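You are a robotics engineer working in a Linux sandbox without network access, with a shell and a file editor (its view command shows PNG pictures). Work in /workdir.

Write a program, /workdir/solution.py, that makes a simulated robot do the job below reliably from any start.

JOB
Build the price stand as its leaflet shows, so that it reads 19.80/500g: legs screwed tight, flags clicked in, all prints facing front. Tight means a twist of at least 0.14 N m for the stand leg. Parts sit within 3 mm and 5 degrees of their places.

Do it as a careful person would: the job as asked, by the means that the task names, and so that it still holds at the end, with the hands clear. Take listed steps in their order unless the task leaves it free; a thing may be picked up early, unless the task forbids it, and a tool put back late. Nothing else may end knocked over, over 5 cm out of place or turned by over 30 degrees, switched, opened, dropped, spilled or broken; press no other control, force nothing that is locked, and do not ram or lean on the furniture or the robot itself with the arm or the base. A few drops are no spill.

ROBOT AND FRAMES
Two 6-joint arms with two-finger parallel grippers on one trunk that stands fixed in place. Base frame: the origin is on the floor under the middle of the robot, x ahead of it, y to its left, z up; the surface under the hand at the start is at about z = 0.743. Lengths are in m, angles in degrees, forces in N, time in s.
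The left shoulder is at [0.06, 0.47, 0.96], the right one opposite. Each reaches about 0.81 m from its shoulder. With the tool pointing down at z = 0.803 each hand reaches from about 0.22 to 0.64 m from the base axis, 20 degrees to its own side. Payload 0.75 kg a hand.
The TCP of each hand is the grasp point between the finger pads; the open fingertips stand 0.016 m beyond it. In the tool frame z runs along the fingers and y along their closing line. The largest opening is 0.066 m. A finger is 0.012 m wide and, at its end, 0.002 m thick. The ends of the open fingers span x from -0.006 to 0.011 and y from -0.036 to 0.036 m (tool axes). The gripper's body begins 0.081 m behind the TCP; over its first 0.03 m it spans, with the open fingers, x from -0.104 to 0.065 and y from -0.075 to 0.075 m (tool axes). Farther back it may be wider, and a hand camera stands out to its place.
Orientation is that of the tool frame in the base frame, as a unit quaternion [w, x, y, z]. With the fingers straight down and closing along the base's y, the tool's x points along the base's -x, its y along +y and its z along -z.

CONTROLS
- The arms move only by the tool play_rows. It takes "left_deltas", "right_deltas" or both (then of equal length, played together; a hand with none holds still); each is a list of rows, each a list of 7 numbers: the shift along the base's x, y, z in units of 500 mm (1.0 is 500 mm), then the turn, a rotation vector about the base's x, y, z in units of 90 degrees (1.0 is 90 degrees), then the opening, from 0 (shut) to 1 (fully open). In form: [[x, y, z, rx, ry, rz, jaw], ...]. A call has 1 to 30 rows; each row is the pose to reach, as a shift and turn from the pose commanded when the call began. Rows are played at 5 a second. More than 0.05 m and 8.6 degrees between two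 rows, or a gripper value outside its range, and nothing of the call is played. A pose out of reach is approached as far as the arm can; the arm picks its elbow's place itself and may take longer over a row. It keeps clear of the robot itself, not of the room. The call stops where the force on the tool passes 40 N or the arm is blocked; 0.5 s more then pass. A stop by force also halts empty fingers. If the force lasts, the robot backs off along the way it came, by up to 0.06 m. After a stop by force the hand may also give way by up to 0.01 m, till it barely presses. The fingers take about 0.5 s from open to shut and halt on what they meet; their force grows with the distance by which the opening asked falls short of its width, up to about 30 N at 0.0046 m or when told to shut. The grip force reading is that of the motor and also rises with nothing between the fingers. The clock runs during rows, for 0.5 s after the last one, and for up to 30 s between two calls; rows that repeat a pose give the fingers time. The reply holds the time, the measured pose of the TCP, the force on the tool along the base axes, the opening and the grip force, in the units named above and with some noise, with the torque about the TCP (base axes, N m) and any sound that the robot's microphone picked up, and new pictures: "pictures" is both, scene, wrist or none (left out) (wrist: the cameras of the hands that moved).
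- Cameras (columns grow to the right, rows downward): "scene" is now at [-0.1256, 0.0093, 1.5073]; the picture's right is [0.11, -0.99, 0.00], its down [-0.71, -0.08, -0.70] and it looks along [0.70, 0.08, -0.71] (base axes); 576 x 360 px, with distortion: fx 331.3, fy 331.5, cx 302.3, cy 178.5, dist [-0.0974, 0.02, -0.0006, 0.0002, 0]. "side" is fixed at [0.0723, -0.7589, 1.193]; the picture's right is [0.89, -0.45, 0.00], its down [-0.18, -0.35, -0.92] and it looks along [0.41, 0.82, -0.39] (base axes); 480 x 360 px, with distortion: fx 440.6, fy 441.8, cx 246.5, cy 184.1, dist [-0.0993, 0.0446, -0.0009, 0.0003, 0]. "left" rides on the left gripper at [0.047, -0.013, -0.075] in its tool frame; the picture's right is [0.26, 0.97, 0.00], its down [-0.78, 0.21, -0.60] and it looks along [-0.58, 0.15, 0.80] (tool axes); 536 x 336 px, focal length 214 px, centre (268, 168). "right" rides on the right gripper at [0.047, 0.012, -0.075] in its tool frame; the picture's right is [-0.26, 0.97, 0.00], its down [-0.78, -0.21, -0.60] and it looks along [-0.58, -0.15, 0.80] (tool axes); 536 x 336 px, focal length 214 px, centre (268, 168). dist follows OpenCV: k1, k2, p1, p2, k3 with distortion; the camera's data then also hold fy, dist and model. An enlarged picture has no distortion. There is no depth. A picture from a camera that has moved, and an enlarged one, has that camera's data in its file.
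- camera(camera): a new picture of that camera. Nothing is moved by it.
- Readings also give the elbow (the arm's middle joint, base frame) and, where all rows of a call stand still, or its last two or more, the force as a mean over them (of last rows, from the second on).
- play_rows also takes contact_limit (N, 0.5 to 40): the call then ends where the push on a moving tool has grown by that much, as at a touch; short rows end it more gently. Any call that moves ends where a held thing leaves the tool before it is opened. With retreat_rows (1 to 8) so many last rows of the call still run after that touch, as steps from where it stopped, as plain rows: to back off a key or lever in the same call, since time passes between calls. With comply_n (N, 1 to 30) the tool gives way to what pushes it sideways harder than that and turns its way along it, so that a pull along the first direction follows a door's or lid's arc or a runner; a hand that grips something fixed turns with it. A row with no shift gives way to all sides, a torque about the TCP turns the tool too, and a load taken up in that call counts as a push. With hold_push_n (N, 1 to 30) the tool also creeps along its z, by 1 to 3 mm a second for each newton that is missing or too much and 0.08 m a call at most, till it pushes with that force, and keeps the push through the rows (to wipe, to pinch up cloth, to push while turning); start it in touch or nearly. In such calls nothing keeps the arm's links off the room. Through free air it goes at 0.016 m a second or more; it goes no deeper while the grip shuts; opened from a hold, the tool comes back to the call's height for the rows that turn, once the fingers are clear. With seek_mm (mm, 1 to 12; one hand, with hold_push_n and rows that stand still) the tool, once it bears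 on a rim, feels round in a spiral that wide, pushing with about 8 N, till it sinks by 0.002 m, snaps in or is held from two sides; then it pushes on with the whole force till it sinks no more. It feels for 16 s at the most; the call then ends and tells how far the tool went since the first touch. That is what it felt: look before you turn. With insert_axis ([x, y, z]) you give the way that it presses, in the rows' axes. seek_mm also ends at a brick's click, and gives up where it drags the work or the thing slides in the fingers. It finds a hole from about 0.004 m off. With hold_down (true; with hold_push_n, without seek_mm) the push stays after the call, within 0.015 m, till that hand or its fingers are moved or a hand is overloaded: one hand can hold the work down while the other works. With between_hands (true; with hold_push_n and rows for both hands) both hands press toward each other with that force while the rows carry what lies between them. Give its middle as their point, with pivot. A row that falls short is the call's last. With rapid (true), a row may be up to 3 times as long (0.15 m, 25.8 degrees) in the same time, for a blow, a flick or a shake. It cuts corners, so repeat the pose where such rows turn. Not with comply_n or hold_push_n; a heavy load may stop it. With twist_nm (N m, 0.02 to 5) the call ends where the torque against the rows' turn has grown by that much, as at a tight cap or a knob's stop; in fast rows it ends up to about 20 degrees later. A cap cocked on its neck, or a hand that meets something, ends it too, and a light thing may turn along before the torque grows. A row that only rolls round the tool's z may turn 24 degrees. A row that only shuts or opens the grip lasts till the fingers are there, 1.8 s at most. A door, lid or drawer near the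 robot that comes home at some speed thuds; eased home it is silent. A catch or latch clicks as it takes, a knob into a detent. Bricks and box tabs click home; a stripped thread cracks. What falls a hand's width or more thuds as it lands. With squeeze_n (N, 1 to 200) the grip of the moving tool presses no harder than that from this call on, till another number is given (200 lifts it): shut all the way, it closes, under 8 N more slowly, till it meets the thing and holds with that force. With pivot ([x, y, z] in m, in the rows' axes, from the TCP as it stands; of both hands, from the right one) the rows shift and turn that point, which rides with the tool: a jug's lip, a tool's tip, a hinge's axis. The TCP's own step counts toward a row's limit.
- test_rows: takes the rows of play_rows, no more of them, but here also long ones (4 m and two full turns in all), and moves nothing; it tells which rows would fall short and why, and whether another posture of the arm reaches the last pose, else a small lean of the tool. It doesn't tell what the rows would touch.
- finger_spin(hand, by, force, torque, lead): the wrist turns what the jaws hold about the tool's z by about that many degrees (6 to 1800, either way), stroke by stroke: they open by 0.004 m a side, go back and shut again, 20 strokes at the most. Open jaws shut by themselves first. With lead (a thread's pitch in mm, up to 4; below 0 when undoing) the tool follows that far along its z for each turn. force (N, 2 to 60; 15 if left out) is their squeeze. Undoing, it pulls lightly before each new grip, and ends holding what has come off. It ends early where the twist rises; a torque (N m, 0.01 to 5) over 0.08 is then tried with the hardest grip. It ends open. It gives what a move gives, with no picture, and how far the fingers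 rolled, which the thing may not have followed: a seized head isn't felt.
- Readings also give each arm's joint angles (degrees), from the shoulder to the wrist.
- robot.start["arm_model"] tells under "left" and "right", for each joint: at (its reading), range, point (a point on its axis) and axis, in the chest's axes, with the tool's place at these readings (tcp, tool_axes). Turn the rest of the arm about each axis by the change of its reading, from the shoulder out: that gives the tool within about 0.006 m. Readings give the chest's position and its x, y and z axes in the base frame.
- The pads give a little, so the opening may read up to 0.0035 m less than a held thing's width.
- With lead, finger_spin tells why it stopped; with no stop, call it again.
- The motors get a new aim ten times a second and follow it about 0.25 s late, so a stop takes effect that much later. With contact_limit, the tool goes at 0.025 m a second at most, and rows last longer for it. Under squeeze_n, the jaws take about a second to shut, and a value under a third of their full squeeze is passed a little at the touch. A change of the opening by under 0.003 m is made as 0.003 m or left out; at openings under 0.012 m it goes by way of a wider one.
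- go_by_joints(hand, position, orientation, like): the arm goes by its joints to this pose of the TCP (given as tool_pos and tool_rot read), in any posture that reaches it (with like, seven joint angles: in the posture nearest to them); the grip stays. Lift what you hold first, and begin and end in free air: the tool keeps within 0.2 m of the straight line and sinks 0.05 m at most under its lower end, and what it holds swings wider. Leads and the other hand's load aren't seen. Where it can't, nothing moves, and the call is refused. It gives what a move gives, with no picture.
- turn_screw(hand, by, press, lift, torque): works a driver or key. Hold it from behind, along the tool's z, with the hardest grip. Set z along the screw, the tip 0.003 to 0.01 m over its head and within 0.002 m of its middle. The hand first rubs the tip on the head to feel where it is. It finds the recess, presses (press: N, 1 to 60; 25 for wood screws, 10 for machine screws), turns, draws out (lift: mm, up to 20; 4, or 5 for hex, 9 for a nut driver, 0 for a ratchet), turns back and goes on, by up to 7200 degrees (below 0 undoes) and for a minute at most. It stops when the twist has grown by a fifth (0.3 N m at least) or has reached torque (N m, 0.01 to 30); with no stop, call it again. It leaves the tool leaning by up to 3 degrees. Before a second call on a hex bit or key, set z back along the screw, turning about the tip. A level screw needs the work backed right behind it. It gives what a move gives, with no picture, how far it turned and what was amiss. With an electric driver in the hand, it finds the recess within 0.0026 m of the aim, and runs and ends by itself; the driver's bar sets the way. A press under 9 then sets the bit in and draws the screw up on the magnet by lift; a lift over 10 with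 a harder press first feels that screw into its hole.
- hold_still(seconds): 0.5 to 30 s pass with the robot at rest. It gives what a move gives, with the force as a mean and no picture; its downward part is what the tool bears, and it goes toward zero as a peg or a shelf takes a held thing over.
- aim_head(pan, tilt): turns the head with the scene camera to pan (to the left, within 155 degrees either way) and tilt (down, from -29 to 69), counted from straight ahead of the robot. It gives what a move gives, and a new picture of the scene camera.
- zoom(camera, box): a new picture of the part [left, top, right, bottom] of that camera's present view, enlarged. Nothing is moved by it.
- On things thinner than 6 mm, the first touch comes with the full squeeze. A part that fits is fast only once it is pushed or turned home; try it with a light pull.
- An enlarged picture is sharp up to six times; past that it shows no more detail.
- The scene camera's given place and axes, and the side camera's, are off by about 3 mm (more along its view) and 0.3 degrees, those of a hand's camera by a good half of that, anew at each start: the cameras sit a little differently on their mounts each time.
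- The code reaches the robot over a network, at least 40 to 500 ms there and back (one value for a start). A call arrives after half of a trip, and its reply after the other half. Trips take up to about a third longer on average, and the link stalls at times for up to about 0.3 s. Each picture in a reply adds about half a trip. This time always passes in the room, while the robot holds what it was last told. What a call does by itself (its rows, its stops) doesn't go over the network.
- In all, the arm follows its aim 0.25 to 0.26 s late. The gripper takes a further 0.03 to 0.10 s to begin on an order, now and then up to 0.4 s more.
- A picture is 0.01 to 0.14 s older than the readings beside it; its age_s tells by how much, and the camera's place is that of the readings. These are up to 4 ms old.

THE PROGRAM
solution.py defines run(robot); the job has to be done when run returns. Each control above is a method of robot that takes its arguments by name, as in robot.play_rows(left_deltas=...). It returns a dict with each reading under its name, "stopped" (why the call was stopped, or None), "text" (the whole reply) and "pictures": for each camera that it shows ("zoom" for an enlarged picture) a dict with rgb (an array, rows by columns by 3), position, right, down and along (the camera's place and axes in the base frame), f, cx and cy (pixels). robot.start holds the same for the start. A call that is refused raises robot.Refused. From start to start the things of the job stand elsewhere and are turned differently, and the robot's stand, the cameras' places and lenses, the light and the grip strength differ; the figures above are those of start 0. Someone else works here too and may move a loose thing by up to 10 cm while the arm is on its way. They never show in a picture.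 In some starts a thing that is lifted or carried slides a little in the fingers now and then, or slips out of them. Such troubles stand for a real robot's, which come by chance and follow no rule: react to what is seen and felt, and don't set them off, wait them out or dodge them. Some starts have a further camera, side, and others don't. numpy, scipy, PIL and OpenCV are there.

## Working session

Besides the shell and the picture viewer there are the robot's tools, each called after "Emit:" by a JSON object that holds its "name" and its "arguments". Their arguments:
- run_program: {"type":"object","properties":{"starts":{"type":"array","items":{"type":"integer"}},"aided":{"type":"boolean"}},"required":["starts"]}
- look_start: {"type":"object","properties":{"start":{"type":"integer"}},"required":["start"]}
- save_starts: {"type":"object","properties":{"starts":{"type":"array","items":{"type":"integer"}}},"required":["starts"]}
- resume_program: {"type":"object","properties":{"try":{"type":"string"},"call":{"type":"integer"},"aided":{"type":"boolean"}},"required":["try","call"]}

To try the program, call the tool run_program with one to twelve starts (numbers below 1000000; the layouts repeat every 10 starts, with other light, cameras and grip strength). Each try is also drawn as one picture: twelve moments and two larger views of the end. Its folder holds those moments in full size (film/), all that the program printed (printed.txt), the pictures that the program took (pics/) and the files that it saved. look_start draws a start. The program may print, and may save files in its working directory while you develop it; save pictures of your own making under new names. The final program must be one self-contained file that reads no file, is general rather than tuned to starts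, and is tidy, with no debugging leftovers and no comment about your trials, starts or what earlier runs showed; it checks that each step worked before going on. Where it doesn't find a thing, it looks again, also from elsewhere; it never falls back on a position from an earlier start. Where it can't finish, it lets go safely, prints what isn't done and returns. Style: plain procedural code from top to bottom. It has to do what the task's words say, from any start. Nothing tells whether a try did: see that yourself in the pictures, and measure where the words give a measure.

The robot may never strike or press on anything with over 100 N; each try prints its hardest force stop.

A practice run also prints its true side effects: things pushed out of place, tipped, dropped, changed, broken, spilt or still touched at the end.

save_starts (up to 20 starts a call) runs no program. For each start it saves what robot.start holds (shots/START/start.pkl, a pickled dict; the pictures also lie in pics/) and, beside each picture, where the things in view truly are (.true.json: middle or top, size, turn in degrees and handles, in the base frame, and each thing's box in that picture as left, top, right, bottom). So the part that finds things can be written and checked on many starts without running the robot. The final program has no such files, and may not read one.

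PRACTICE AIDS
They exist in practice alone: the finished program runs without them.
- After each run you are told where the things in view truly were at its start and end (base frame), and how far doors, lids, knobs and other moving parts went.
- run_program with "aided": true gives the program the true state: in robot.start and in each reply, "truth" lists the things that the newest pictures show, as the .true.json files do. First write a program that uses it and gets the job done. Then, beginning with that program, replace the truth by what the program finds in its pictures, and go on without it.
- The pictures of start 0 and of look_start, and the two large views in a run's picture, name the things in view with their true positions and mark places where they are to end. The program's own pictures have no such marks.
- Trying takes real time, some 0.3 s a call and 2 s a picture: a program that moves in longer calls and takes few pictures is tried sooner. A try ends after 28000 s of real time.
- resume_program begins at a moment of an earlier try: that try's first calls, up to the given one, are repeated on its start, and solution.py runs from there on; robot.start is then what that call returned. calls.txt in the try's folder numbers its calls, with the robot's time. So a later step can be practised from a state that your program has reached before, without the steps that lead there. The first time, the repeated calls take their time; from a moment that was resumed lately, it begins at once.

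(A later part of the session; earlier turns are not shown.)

View /workdir/tmp/a.png

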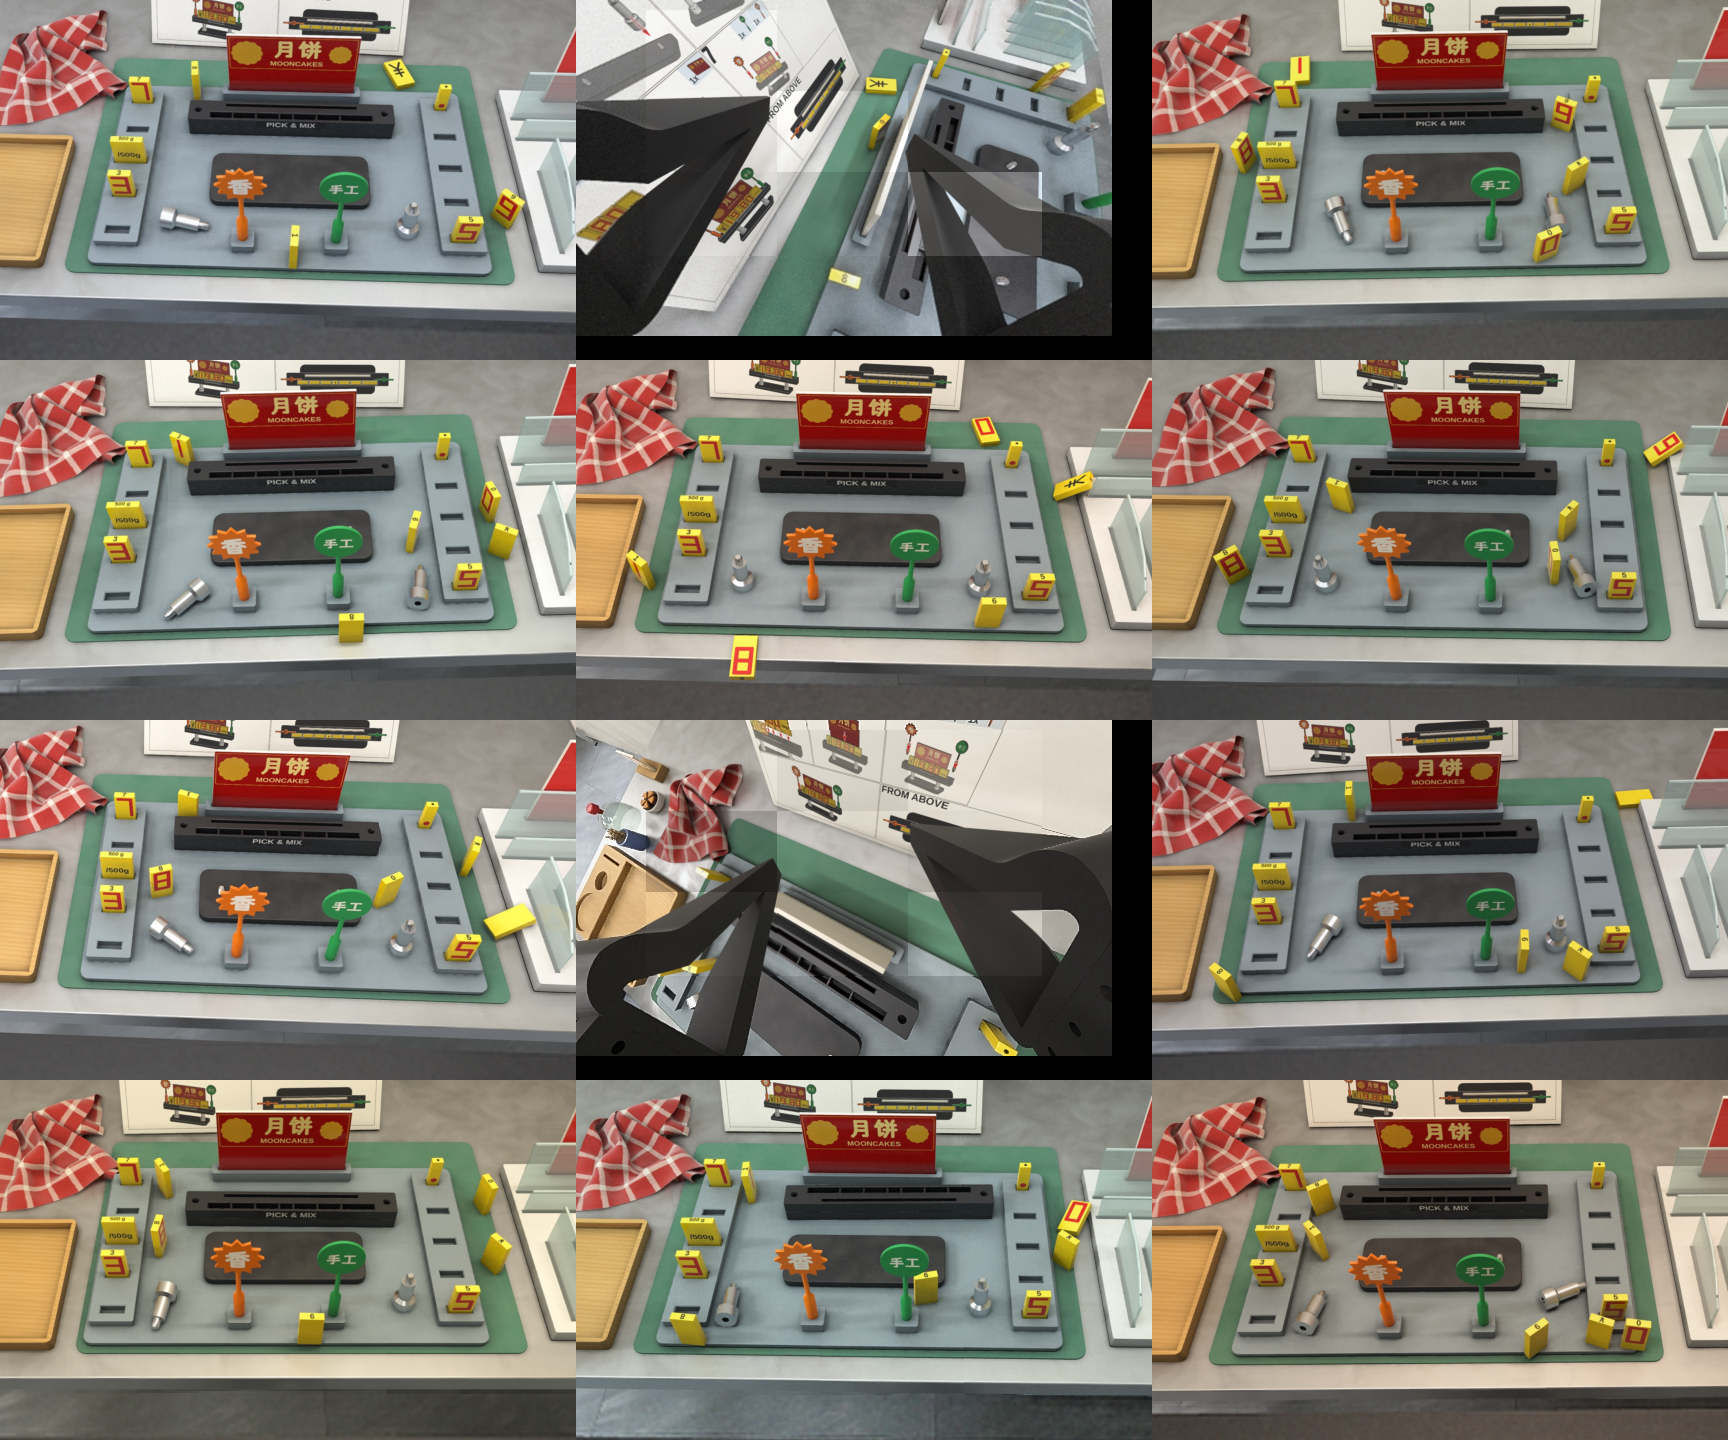

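```bash
cd /workdir && wc -l src/*.py dev.py emu.py && cat src/p1.py
```

```text
  345 src/p1.py
  496 src/p2.py
  234 src/p3.py
  159 src/p4.py
   23 src/p5.py
  214 src/p6.py
  108 dev.py
   23 emu.py
 1602 total
"""Builds the price stand of the leaflet so that it reads 19.80/500g.

Lengths are in mm. Poses are 4 x 4 matrices in the frame of the work board: its origin is the
middle of the board's top, x points away from the robot, y to the left and z up.
"""
import cv2
import numpy as np
from scipy.spatial.transform import Rotation

DEG = np.pi / 180
EX, EY, EZ = np.eye(3)
HANDS = ("left", "right")
OTHER = {"left": "right", "right": "left"}
SIDE = {"left": 1, "right": -1}
rng = np.random.default_rng(0)


# ---------------------------------------------------------------------------- poses

def unit(v):
    return v / np.maximum(np.linalg.norm(v, axis=-1, keepdims=True), 1e-12)


def rot(v):
    v = np.array(v, float)
    return Rotation.from_rotvec(v.reshape(-1, 3)).as_matrix().reshape(v.shape[:-1] + (3, 3))


def rotvec(R):
    return Rotation.from_matrix(R.reshape(-1, 3, 3)).as_rotvec().reshape(R.shape[:-2] + (3,))


def pose(p=(0, 0, 0), R=np.eye(3)):
    p = np.asarray(p, float)
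    T = np.zeros(np.broadcast_shapes(p.shape[:-1], R.shape[:-2]) + (4, 4))
    T[..., :3, :3], T[..., :3, 3], T[..., 3, 3] = R, p, 1
    return T


def turn(axis, angle):
    return pose(R=rot(np.multiply.outer(angle, axis)))


def up(height):
    return pose(np.multiply.outer(height, EZ))


def inv(T):
    R = np.swapaxes(T[..., :3, :3], -1, -2)
    return pose(-(R @ T[..., :3, 3:])[..., 0], R)


def apply(T, points):
    points = np.asarray(points, float)
    shift = T[..., :3, 3] if points.ndim == 1 else T[..., None, :3, 3]
    return points @ np.swapaxes(T[..., :3, :3], -1, -2) + shift


def twist(d, centre=np.zeros(3)):
    """The motion that turns by d[3:] about the centre and shifts by d[:3]."""
    d = np.asarray(d, float)
    return pose(centre + d[..., :3], rot(d[..., 3:])) @ pose(-centre)


def between(A, B, centre):
    """The shift of the centre and the turn that take pose A to pose B."""
    M = B @ inv(A)
    return np.concatenate([apply(M, centre) - centre, rotvec(M[..., :3, :3])], -1)


def adjoint(T):
    R = T[:3, :3]
    return np.block([[R, np.cross(T[:3, 3], R.T).T], [np.zeros((3, 3)), R]])


def angle(R):
    return np.arccos(np.clip((np.trace(R[..., :3, :3], axis1=-2, axis2=-1) - 1) / 2, -1, 1))


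# ---------------------------------------------------------------------------- shapes
# An edge sample is a row of point, tangent and the normals of the two faces that meet there.
# A box is (x0, x1, y0, y1, z0, z1). A lathe is (x, y, [(radius, z), ...]) from the bottom up.

def line(a, b, n1, n2):
    a, b = np.array(a, float), np.array(b, float)
    length = np.linalg.norm(b - a)
    count = max(1, round(length - 1.5))
    part = (0.75 + (np.arange(count) + 0.5) / count * (length - 1.5)) / length
    return np.c_[a + part[:, None] * (b - a), np.tile(np.r_[unit(b - a), n1, n2], (count, 1))]


def arc(centre, radius, start, end, n1, n2):
    """Each normal is given by its outward and its upward part."""
    count = max(2, int(radius * (end - start)))
    a = start + (np.arange(count) + 0.5) / count * (end - start)
    out = np.c_[np.cos(a), np.sin(a), 0 * a]
    return np.c_[centre + radius * out, np.cross(EZ, out),
                 n1[0] * out + n1[1] * EZ, n2[0] * out + n2[1] * EZ]


def rim(x0, x1, y0, y1, z, radius=0, face=1, hole=False):
    r, top = radius, face * EZ
    edges = [line((x, y0 + r, z), (x, y1 - r, z), top, top if hole else s * EX)
             for x, s in ((x0, -1), (x1, 1))]
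    edges += [line((x0 + r, y, z), (x1 - r, y, z), top, top if hole else s * EY)
              for y, s in ((y0, -1), (y1, 1))]
    corners = ((x1 - r, y1 - r), (x0 + r, y1 - r), (x0 + r, y0 + r), (x1 - r, y0 + r))
    if radius > 2:
        edges += [arc(c + (z,), r, k * np.pi / 2, (k + 1) * np.pi / 2, (0, face), (1, 0))
                  for k, c in enumerate(corners)]
    return np.vstack(edges)


def block(x0, x1, y0, y1, z0, z1, radius=0):
    edges = [rim(x0, x1, y0, y1, z1, radius), rim(x0, x1, y0, y1, z0, radius, -1)]
    if radius == 0:
        edges += [line((x, y, z0), (x, y, z1), s * EX, t * EY)
                  for x, s in ((x0, -1), (x1, 1)) for y, t in ((y0, -1), (y1, 1))]
    return np.vstack(edges)


def plate(outline, half):
    """The edges of both faces of an upright plate with this outline in y and z."""
    edges = []
    for a, b in zip(outline, np.roll(outline, -1, 0)):
        out = unit(np.array([0, b[1] - a[1], a[0] - b[0]]))
        edges += [line((s * half, *a), (s * half, *b), s * EX, out) for s in (-1, 1)]
    return np.vstack(edges)


def make_shape(edges, boxes, lathes=(), colour=None):
    """Boxes hold the whole part, for collisions; cores lie inside it and hide its own edges."""
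    edges, boxes = list(edges), [np.array(b, float) for b in boxes]
    cores = [b + np.tile([0.8, -0.8], 3) for b in boxes]
    for x, y, profile in lathes:
        profile = np.array(profile, float)
        steps = np.diff(np.r_[[(0, profile[0, 1])], profile, [(0, profile[-1, 1])]], axis=0)
        normals = unit(steps[:, ::-1] * (1, -1))
        for (r, z), n1, n2 in zip(profile, normals, normals[1:]):
            bend = n1[0] * n2[1] - n1[1] * n2[0]
            if bend < 0:
                n1 = n2 = (1, 0)
            if abs(bend) > 0.3:
                edges.append(arc((x, y, z), r, 0, 2 * np.pi, n1, n2))
        for (r0, z0), (r1, z1) in zip(profile, profile[1:]):
            if z1 > z0:
                r, c = max(r0, r1), 0.7 * min(r0, r1)
                boxes.append(np.array([x - r, x + r, y - r, y + r, z0, z1]))
                cores.append(np.array([x - c, x + c, y - c, y + c, z0, z1 - 0.5]))
    boxes = np.array(boxes)
    low, high = boxes[:, ::2].min(0), boxes[:, 1::2].max(0)
    corners = np.array([(x, y, z) for x in (low[0], high[0]) for y in (low[1], high[1])
                        for z in (low[2], high[2])])
    return dict(edges=np.vstack(edges), boxes=boxes, cores=np.array(cores), lathes=lathes,
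                colour=colour, corners=corners, centre=(low + high) / 2,
                radius=np.linalg.norm(high - low) / 2)


def limbs(lathes, eye):
    """The outlines of turned parts as they are seen from the eye."""
    edges = [np.zeros((0, 12))]
    for x, y, profile in lathes:
        bearing, distance = np.arctan2(eye[1] - y, eye[0] - x), np.hypot(eye[0] - x, eye[1] - y)
        for (r0, z0), (r1, z1) in zip(profile, profile[1:]):
            if r0 == r1 and distance > 2 * r0:
                for a in bearing + np.array([-1, 1]) * np.arccos(r0 / distance):
                    out = np.array([np.cos(a), np.sin(a), 0])
                    foot = (x, y, 0) + r0 * out
                    edges.append(line(foot + z0 * EZ, foot + z1 * EZ, unit(eye - foot), out))
    return np.vstack(edges)


MAT_TOP, TABLE_TOP = -8.0, -11.0
FOOT_TOP, STUD_TOP, STUD_Y = 12.0, 24.0, 80.0
LEG_SHOULDER, LEG_TOP = 50.0, 63.0
RAIL_TOP, POCKET_DEPTH, SLOT_DEPTH, PIN_LENGTH = 34.0, 14.2, 14.2, 12.0
POCKET_X, SLOT_X, HOLE_Y = -9.55, 10.35, 136.0
POCKETS = {"yuan": (102, 30), "one": (68, 30), "nine": (34, 30), "point": (7, 16),
           "eight": (-20, 30), "zero": (-54, 30), "weight": (-95, 44)}
RACK_SLOTS = [(x, y) for x in range(-116, 117, 58) for y in (-225, 225)]


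def board_shape():
    fixtures = [((-135, 136, y - 29, y + 29, 0, 11.8), 2) for y in (-225.4, 225.4)]
    fixtures += [((-140, -110, y - 15, y + 15, 0, 16), 4) for y in (-60, 60)]
    fixtures += [((129.5, 150.5, -105, 105, 0, 17.8), 3)]
    edges = [rim(-160, 160, -260, 260, 0, 12), rim(-170, 230, -290, 290, MAT_TOP, 16)]
    edges += [block(*box, radius) for box, radius in fixtures]
    edges += [rim(x - 6, x + 6, y - 16, y + 16, 11.8, hole=True) for x, y in RACK_SLOTS]
    slabs = [(-160, 160, -260, 260, -40, 0), (-170, 230, -290, 290, -40, MAT_TOP)]
    return make_shape(edges, slabs + [box for box, _ in fixtures])


def foot_shape():
    stud = [(4, FOOT_TOP), (4, STUD_TOP - 1), (3, STUD_TOP)]
    return make_shape([block(-42.5, 42.5, -110, 110, 0, 11.4, 15)],
                      [(-42.5, 42.5, -100, 100, 0, FOOT_TOP), (-33, 33, -110, 110, 0, FOOT_TOP)],
                      [(0, y, stud) for y in (-STUD_Y, STUD_Y)], "dark")


def leg_shape():
    profile = [(14, 0), (14, 16), (9, 20), (9, LEG_SHOULDER), (5, LEG_SHOULDER),
               (5, LEG_TOP - 2), (3.5, LEG_TOP)]
    return make_shape([], [], [(0, 0, profile)])


def rail_shape():
    box = (-19, 19, -150, 150, 0, RAIL_TOP)
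    edges = [block(*box, 2), rim(SLOT_X - 2.75, SLOT_X + 2.75, -95.7, 95.7, RAIL_TOP, hole=True)]
    edges += [rim(POCKET_X - 5.35, POCKET_X + 5.35, y - w / 2 - 0.4, y + w / 2 + 0.4, RAIL_TOP,
                  hole=True) for y, w in POCKETS.values()]
    edges += [arc((0, y, RAIL_TOP), 4.76, 0, 2 * np.pi, (0, 1), (0, 1)) for y in (-HOLE_Y, HOLE_Y)]
    return make_shape(edges, [box], colour="dark")


def box_shape(box, colour):
    return make_shape([block(*box)], [box], colour=colour)


def flag_shape(radii, colour):
    a = np.arange(len(radii)) * 2 * np.pi / len(radii)
    outline = np.c_[np.cos(a), np.sin(a)] * np.array(radii)[:, None] + (0, 112)
    r = max(radii)
    head = [(-2.5, 2.5, -r * w, r * w, 112 - r * h, 112 + r * h)
            for w, h in ((1, 0.45), (0.8, 0.8), (0.45, 1))]
    stem = [(3.5, -PIN_LENGTH), (4.5, 1.5 - PIN_LENGTH), (4.5, 0), (7, 0), (7, 42), (3, 46),
            (3, 112 - r)]
    shape = make_shape([plate(outline, 2.5)], head, [(0, 0, stem)], colour)
    shape["cores"][:3] = (-1.7, 1.7, -15, 15, 97, 127)
    return shape


SHAPES = {
    "board": board_shape(), "foot": foot_shape(), "leg": leg_shape(), "rail": rail_shape(),
    "card": box_shape((-2.5, 2.5, -95, 95, 0, 125), "red"),
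    "star": flag_shape([31, 23] * 12, "orange"), "round": flag_shape([28] * 40, "green"),
    **{f"tile{w}": box_shape((-5, 5, -w / 2, w / 2, -28, 28), "yellow") for w in (16, 30, 44)},
}
# The table, and room kept free for whatever stands behind and beside the mat.
SURROUNDINGS = np.array([(-215, 600, -900, 900, -80, TABLE_TOP), (250, 600, -900, 900, -40, 330),
                         (-150, 600, -900, -345, -40, 90), (-150, 600, 345, 900, -40, 60)], float)


# ---------------------------------------------------------------------------- the arms

CHAIN = (((0, 0, 0), EZ), ((0, 0, 0), EY), ((59.55, 0, 300), EY), ((0, 0, 300), EZ),
         ((0, 0, 0), EY), ((0, 0, 0), EZ))
HAND_LENGTH, FULL_OPENING = 199.7, 66.0
FINGERTIP = np.array([2.25, 0, 16])
JOINT_RANGE = np.radians([(-170, 170), (-100, 66), (14, 170), (-150, 150), (10, 121), (-170, 170)])


def shoulder(hand):
    return np.array([60, 470 * SIDE[hand], 960.0])


def joint_signs(hand):
    return np.array([-SIDE[hand], 1, 1, -SIDE[hand], 1, -SIDE[hand]])


def links(hand, q):
    """The frames of the six links and of the tool, in the robot's base frame."""
    q = q * joint_signs(hand)
    frames = [pose(shoulder(hand))]
    for j, (shift, axis) in enumerate(CHAIN):
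        frames.append(frames[-1] @ pose(shift, rot(np.multiply.outer(q[..., j], axis))))
    return frames[1:] + [frames[-1] @ up(HAND_LENGTH)]


def jacobian(hand, frames):
    axes = np.array([T[:3, :3] @ axis for T, (_, axis) in zip(frames, CHAIN)])
    axes *= joint_signs(hand)[:, None]
    return np.c_[np.cross([T[:3, 3] for T in frames[:6]], axes), axes].T


def joints_for(hand, T):
    """The joint angles for tool poses in the base frame; nan where the wrist is out of reach."""
    wrist = T[..., :3, 3] - HAND_LENGTH * T[..., :3, 2] - shoulder(hand)
    out, height = np.hypot(wrist[..., 0], wrist[..., 1]), wrist[..., 2]
    upper, crank = np.hypot(59.55, 300), np.arctan2(59.55, 300)
    cosine = (out ** 2 + height ** 2 - upper ** 2 - 300 ** 2) / (600 * upper)
    bend = np.arccos(np.clip(cosine, -1, 1))
    waist = np.arctan2(wrist[..., 1], wrist[..., 0])
    lift = np.arctan2(out, height) - np.arctan2(300 * np.sin(bend), upper + 300 * np.cos(bend))
    M = inv(turn(EZ, waist) @ turn(EY, lift + bend)) @ T
    q = np.stack([waist, lift - crank, bend + crank, np.arctan2(M[..., 1, 2], M[..., 0, 2]),
                  np.arccos(np.clip(M[..., 2, 2], -1, 1)),
                  np.arctan2(M[..., 2, 1], -M[..., 2, 0])], -1)
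    return np.where(np.abs(cosine)[..., None] < 1, q * joint_signs(hand), np.nan)


def joint_room(q):
    """How far the joints stay inside their working range; negative if they do not."""
    room = np.minimum(q - JOINT_RANGE[:, 0], JOINT_RANGE[:, 1] - q).min(-1)
    return np.nan_to_num(room, nan=-1)


def joint_torques(hand, frames, forces):
    """The torques (N m) from forces, each given as the last joint before it, point and force."""
    J = jacobian(hand, frames)
    return sum((np.arange(6) <= last) * (np.r_[force, np.cross(point, force)] @ J)
               for last, point, force in forces) / 1000


def weight_torques(hand, frames):
    top, elbow, wrist = (T[:3, 3] for T in frames[1:4])
    return joint_torques(hand, frames, [(1, (top + elbow) / 2, -7.84 * EZ),
                                        (2, (elbow + wrist) / 2, -7.35 * EZ),
                                        (5, apply(frames[5], (-8, 0, 85)), -7.35 * EZ)])


def finger_balls():
    """Balls (x, y, z, radius) that fill one finger; y counts outward from its grip."""
    levels = (16.3, 0, -31, -47, -75)
    spans = ((-2.5, -8.3, -19.2, -28, -20), (7, 10.7, 17, 26, 20),
             (0.5, 2, 5.3, 6.3, 7.5), (3, 11, 24, 27, 27))
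    balls = []
    for z in (14.9, 11.7, 7.5, 2.5, -4, -11, -19, -28, -38, -50, -64):
        x0, x1, y0, y1 = (np.interp(-z, np.negative(levels), span) for span in spans)
        r = (y1 - y0) / 2
        for x in np.linspace(x0 + r, x1 - r, int((x1 - x0) / (2.2 * r)) + 1):
            balls.append((x, y0 + r, z, r))
    return np.array(balls)


FINGER_BALLS = finger_balls()
PALM_BALLS = np.array([(x, y, -85.5, 15) for x in (-8, 5) for y in np.linspace(-63, 63, 8)]
                      + [(-28, 0, -92, 16), (-15, 0, -115, 32), (-53, 0, -125, 20),
                         (-76, 0, -117, 31), (-100, 0, -117, 31), (0, 0, -150, 37),
                         (0, 0, -195, 42)], float)


def hand_balls(hand, opening):
    finger = FINGER_BALLS + (0, opening / 2, 0, 0)
    camera = [(52, -12 * SIDE[hand], -81, 19), (30, -6 * SIDE[hand], -86, 12)]
    return np.vstack([finger, finger * (1, -1, 1, 1), PALM_BALLS, camera])


def arm_balls(frames, balls):
    """The middles and radii of the balls on the tool and of those along the arm."""
    top, elbow, wrist = (T[..., None, :3, 3] for T in frames[1:4])
    along = np.linspace(0, 1, 7)[:-1, None]
    middles = [apply(frames[6], balls[:, :3]), elbow + along * (wrist - elbow),
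               top + along * (elbow - top)]
    return np.concatenate(middles, -2), np.r_[balls[:, 3], [48] * 6, [55] * 6]
```

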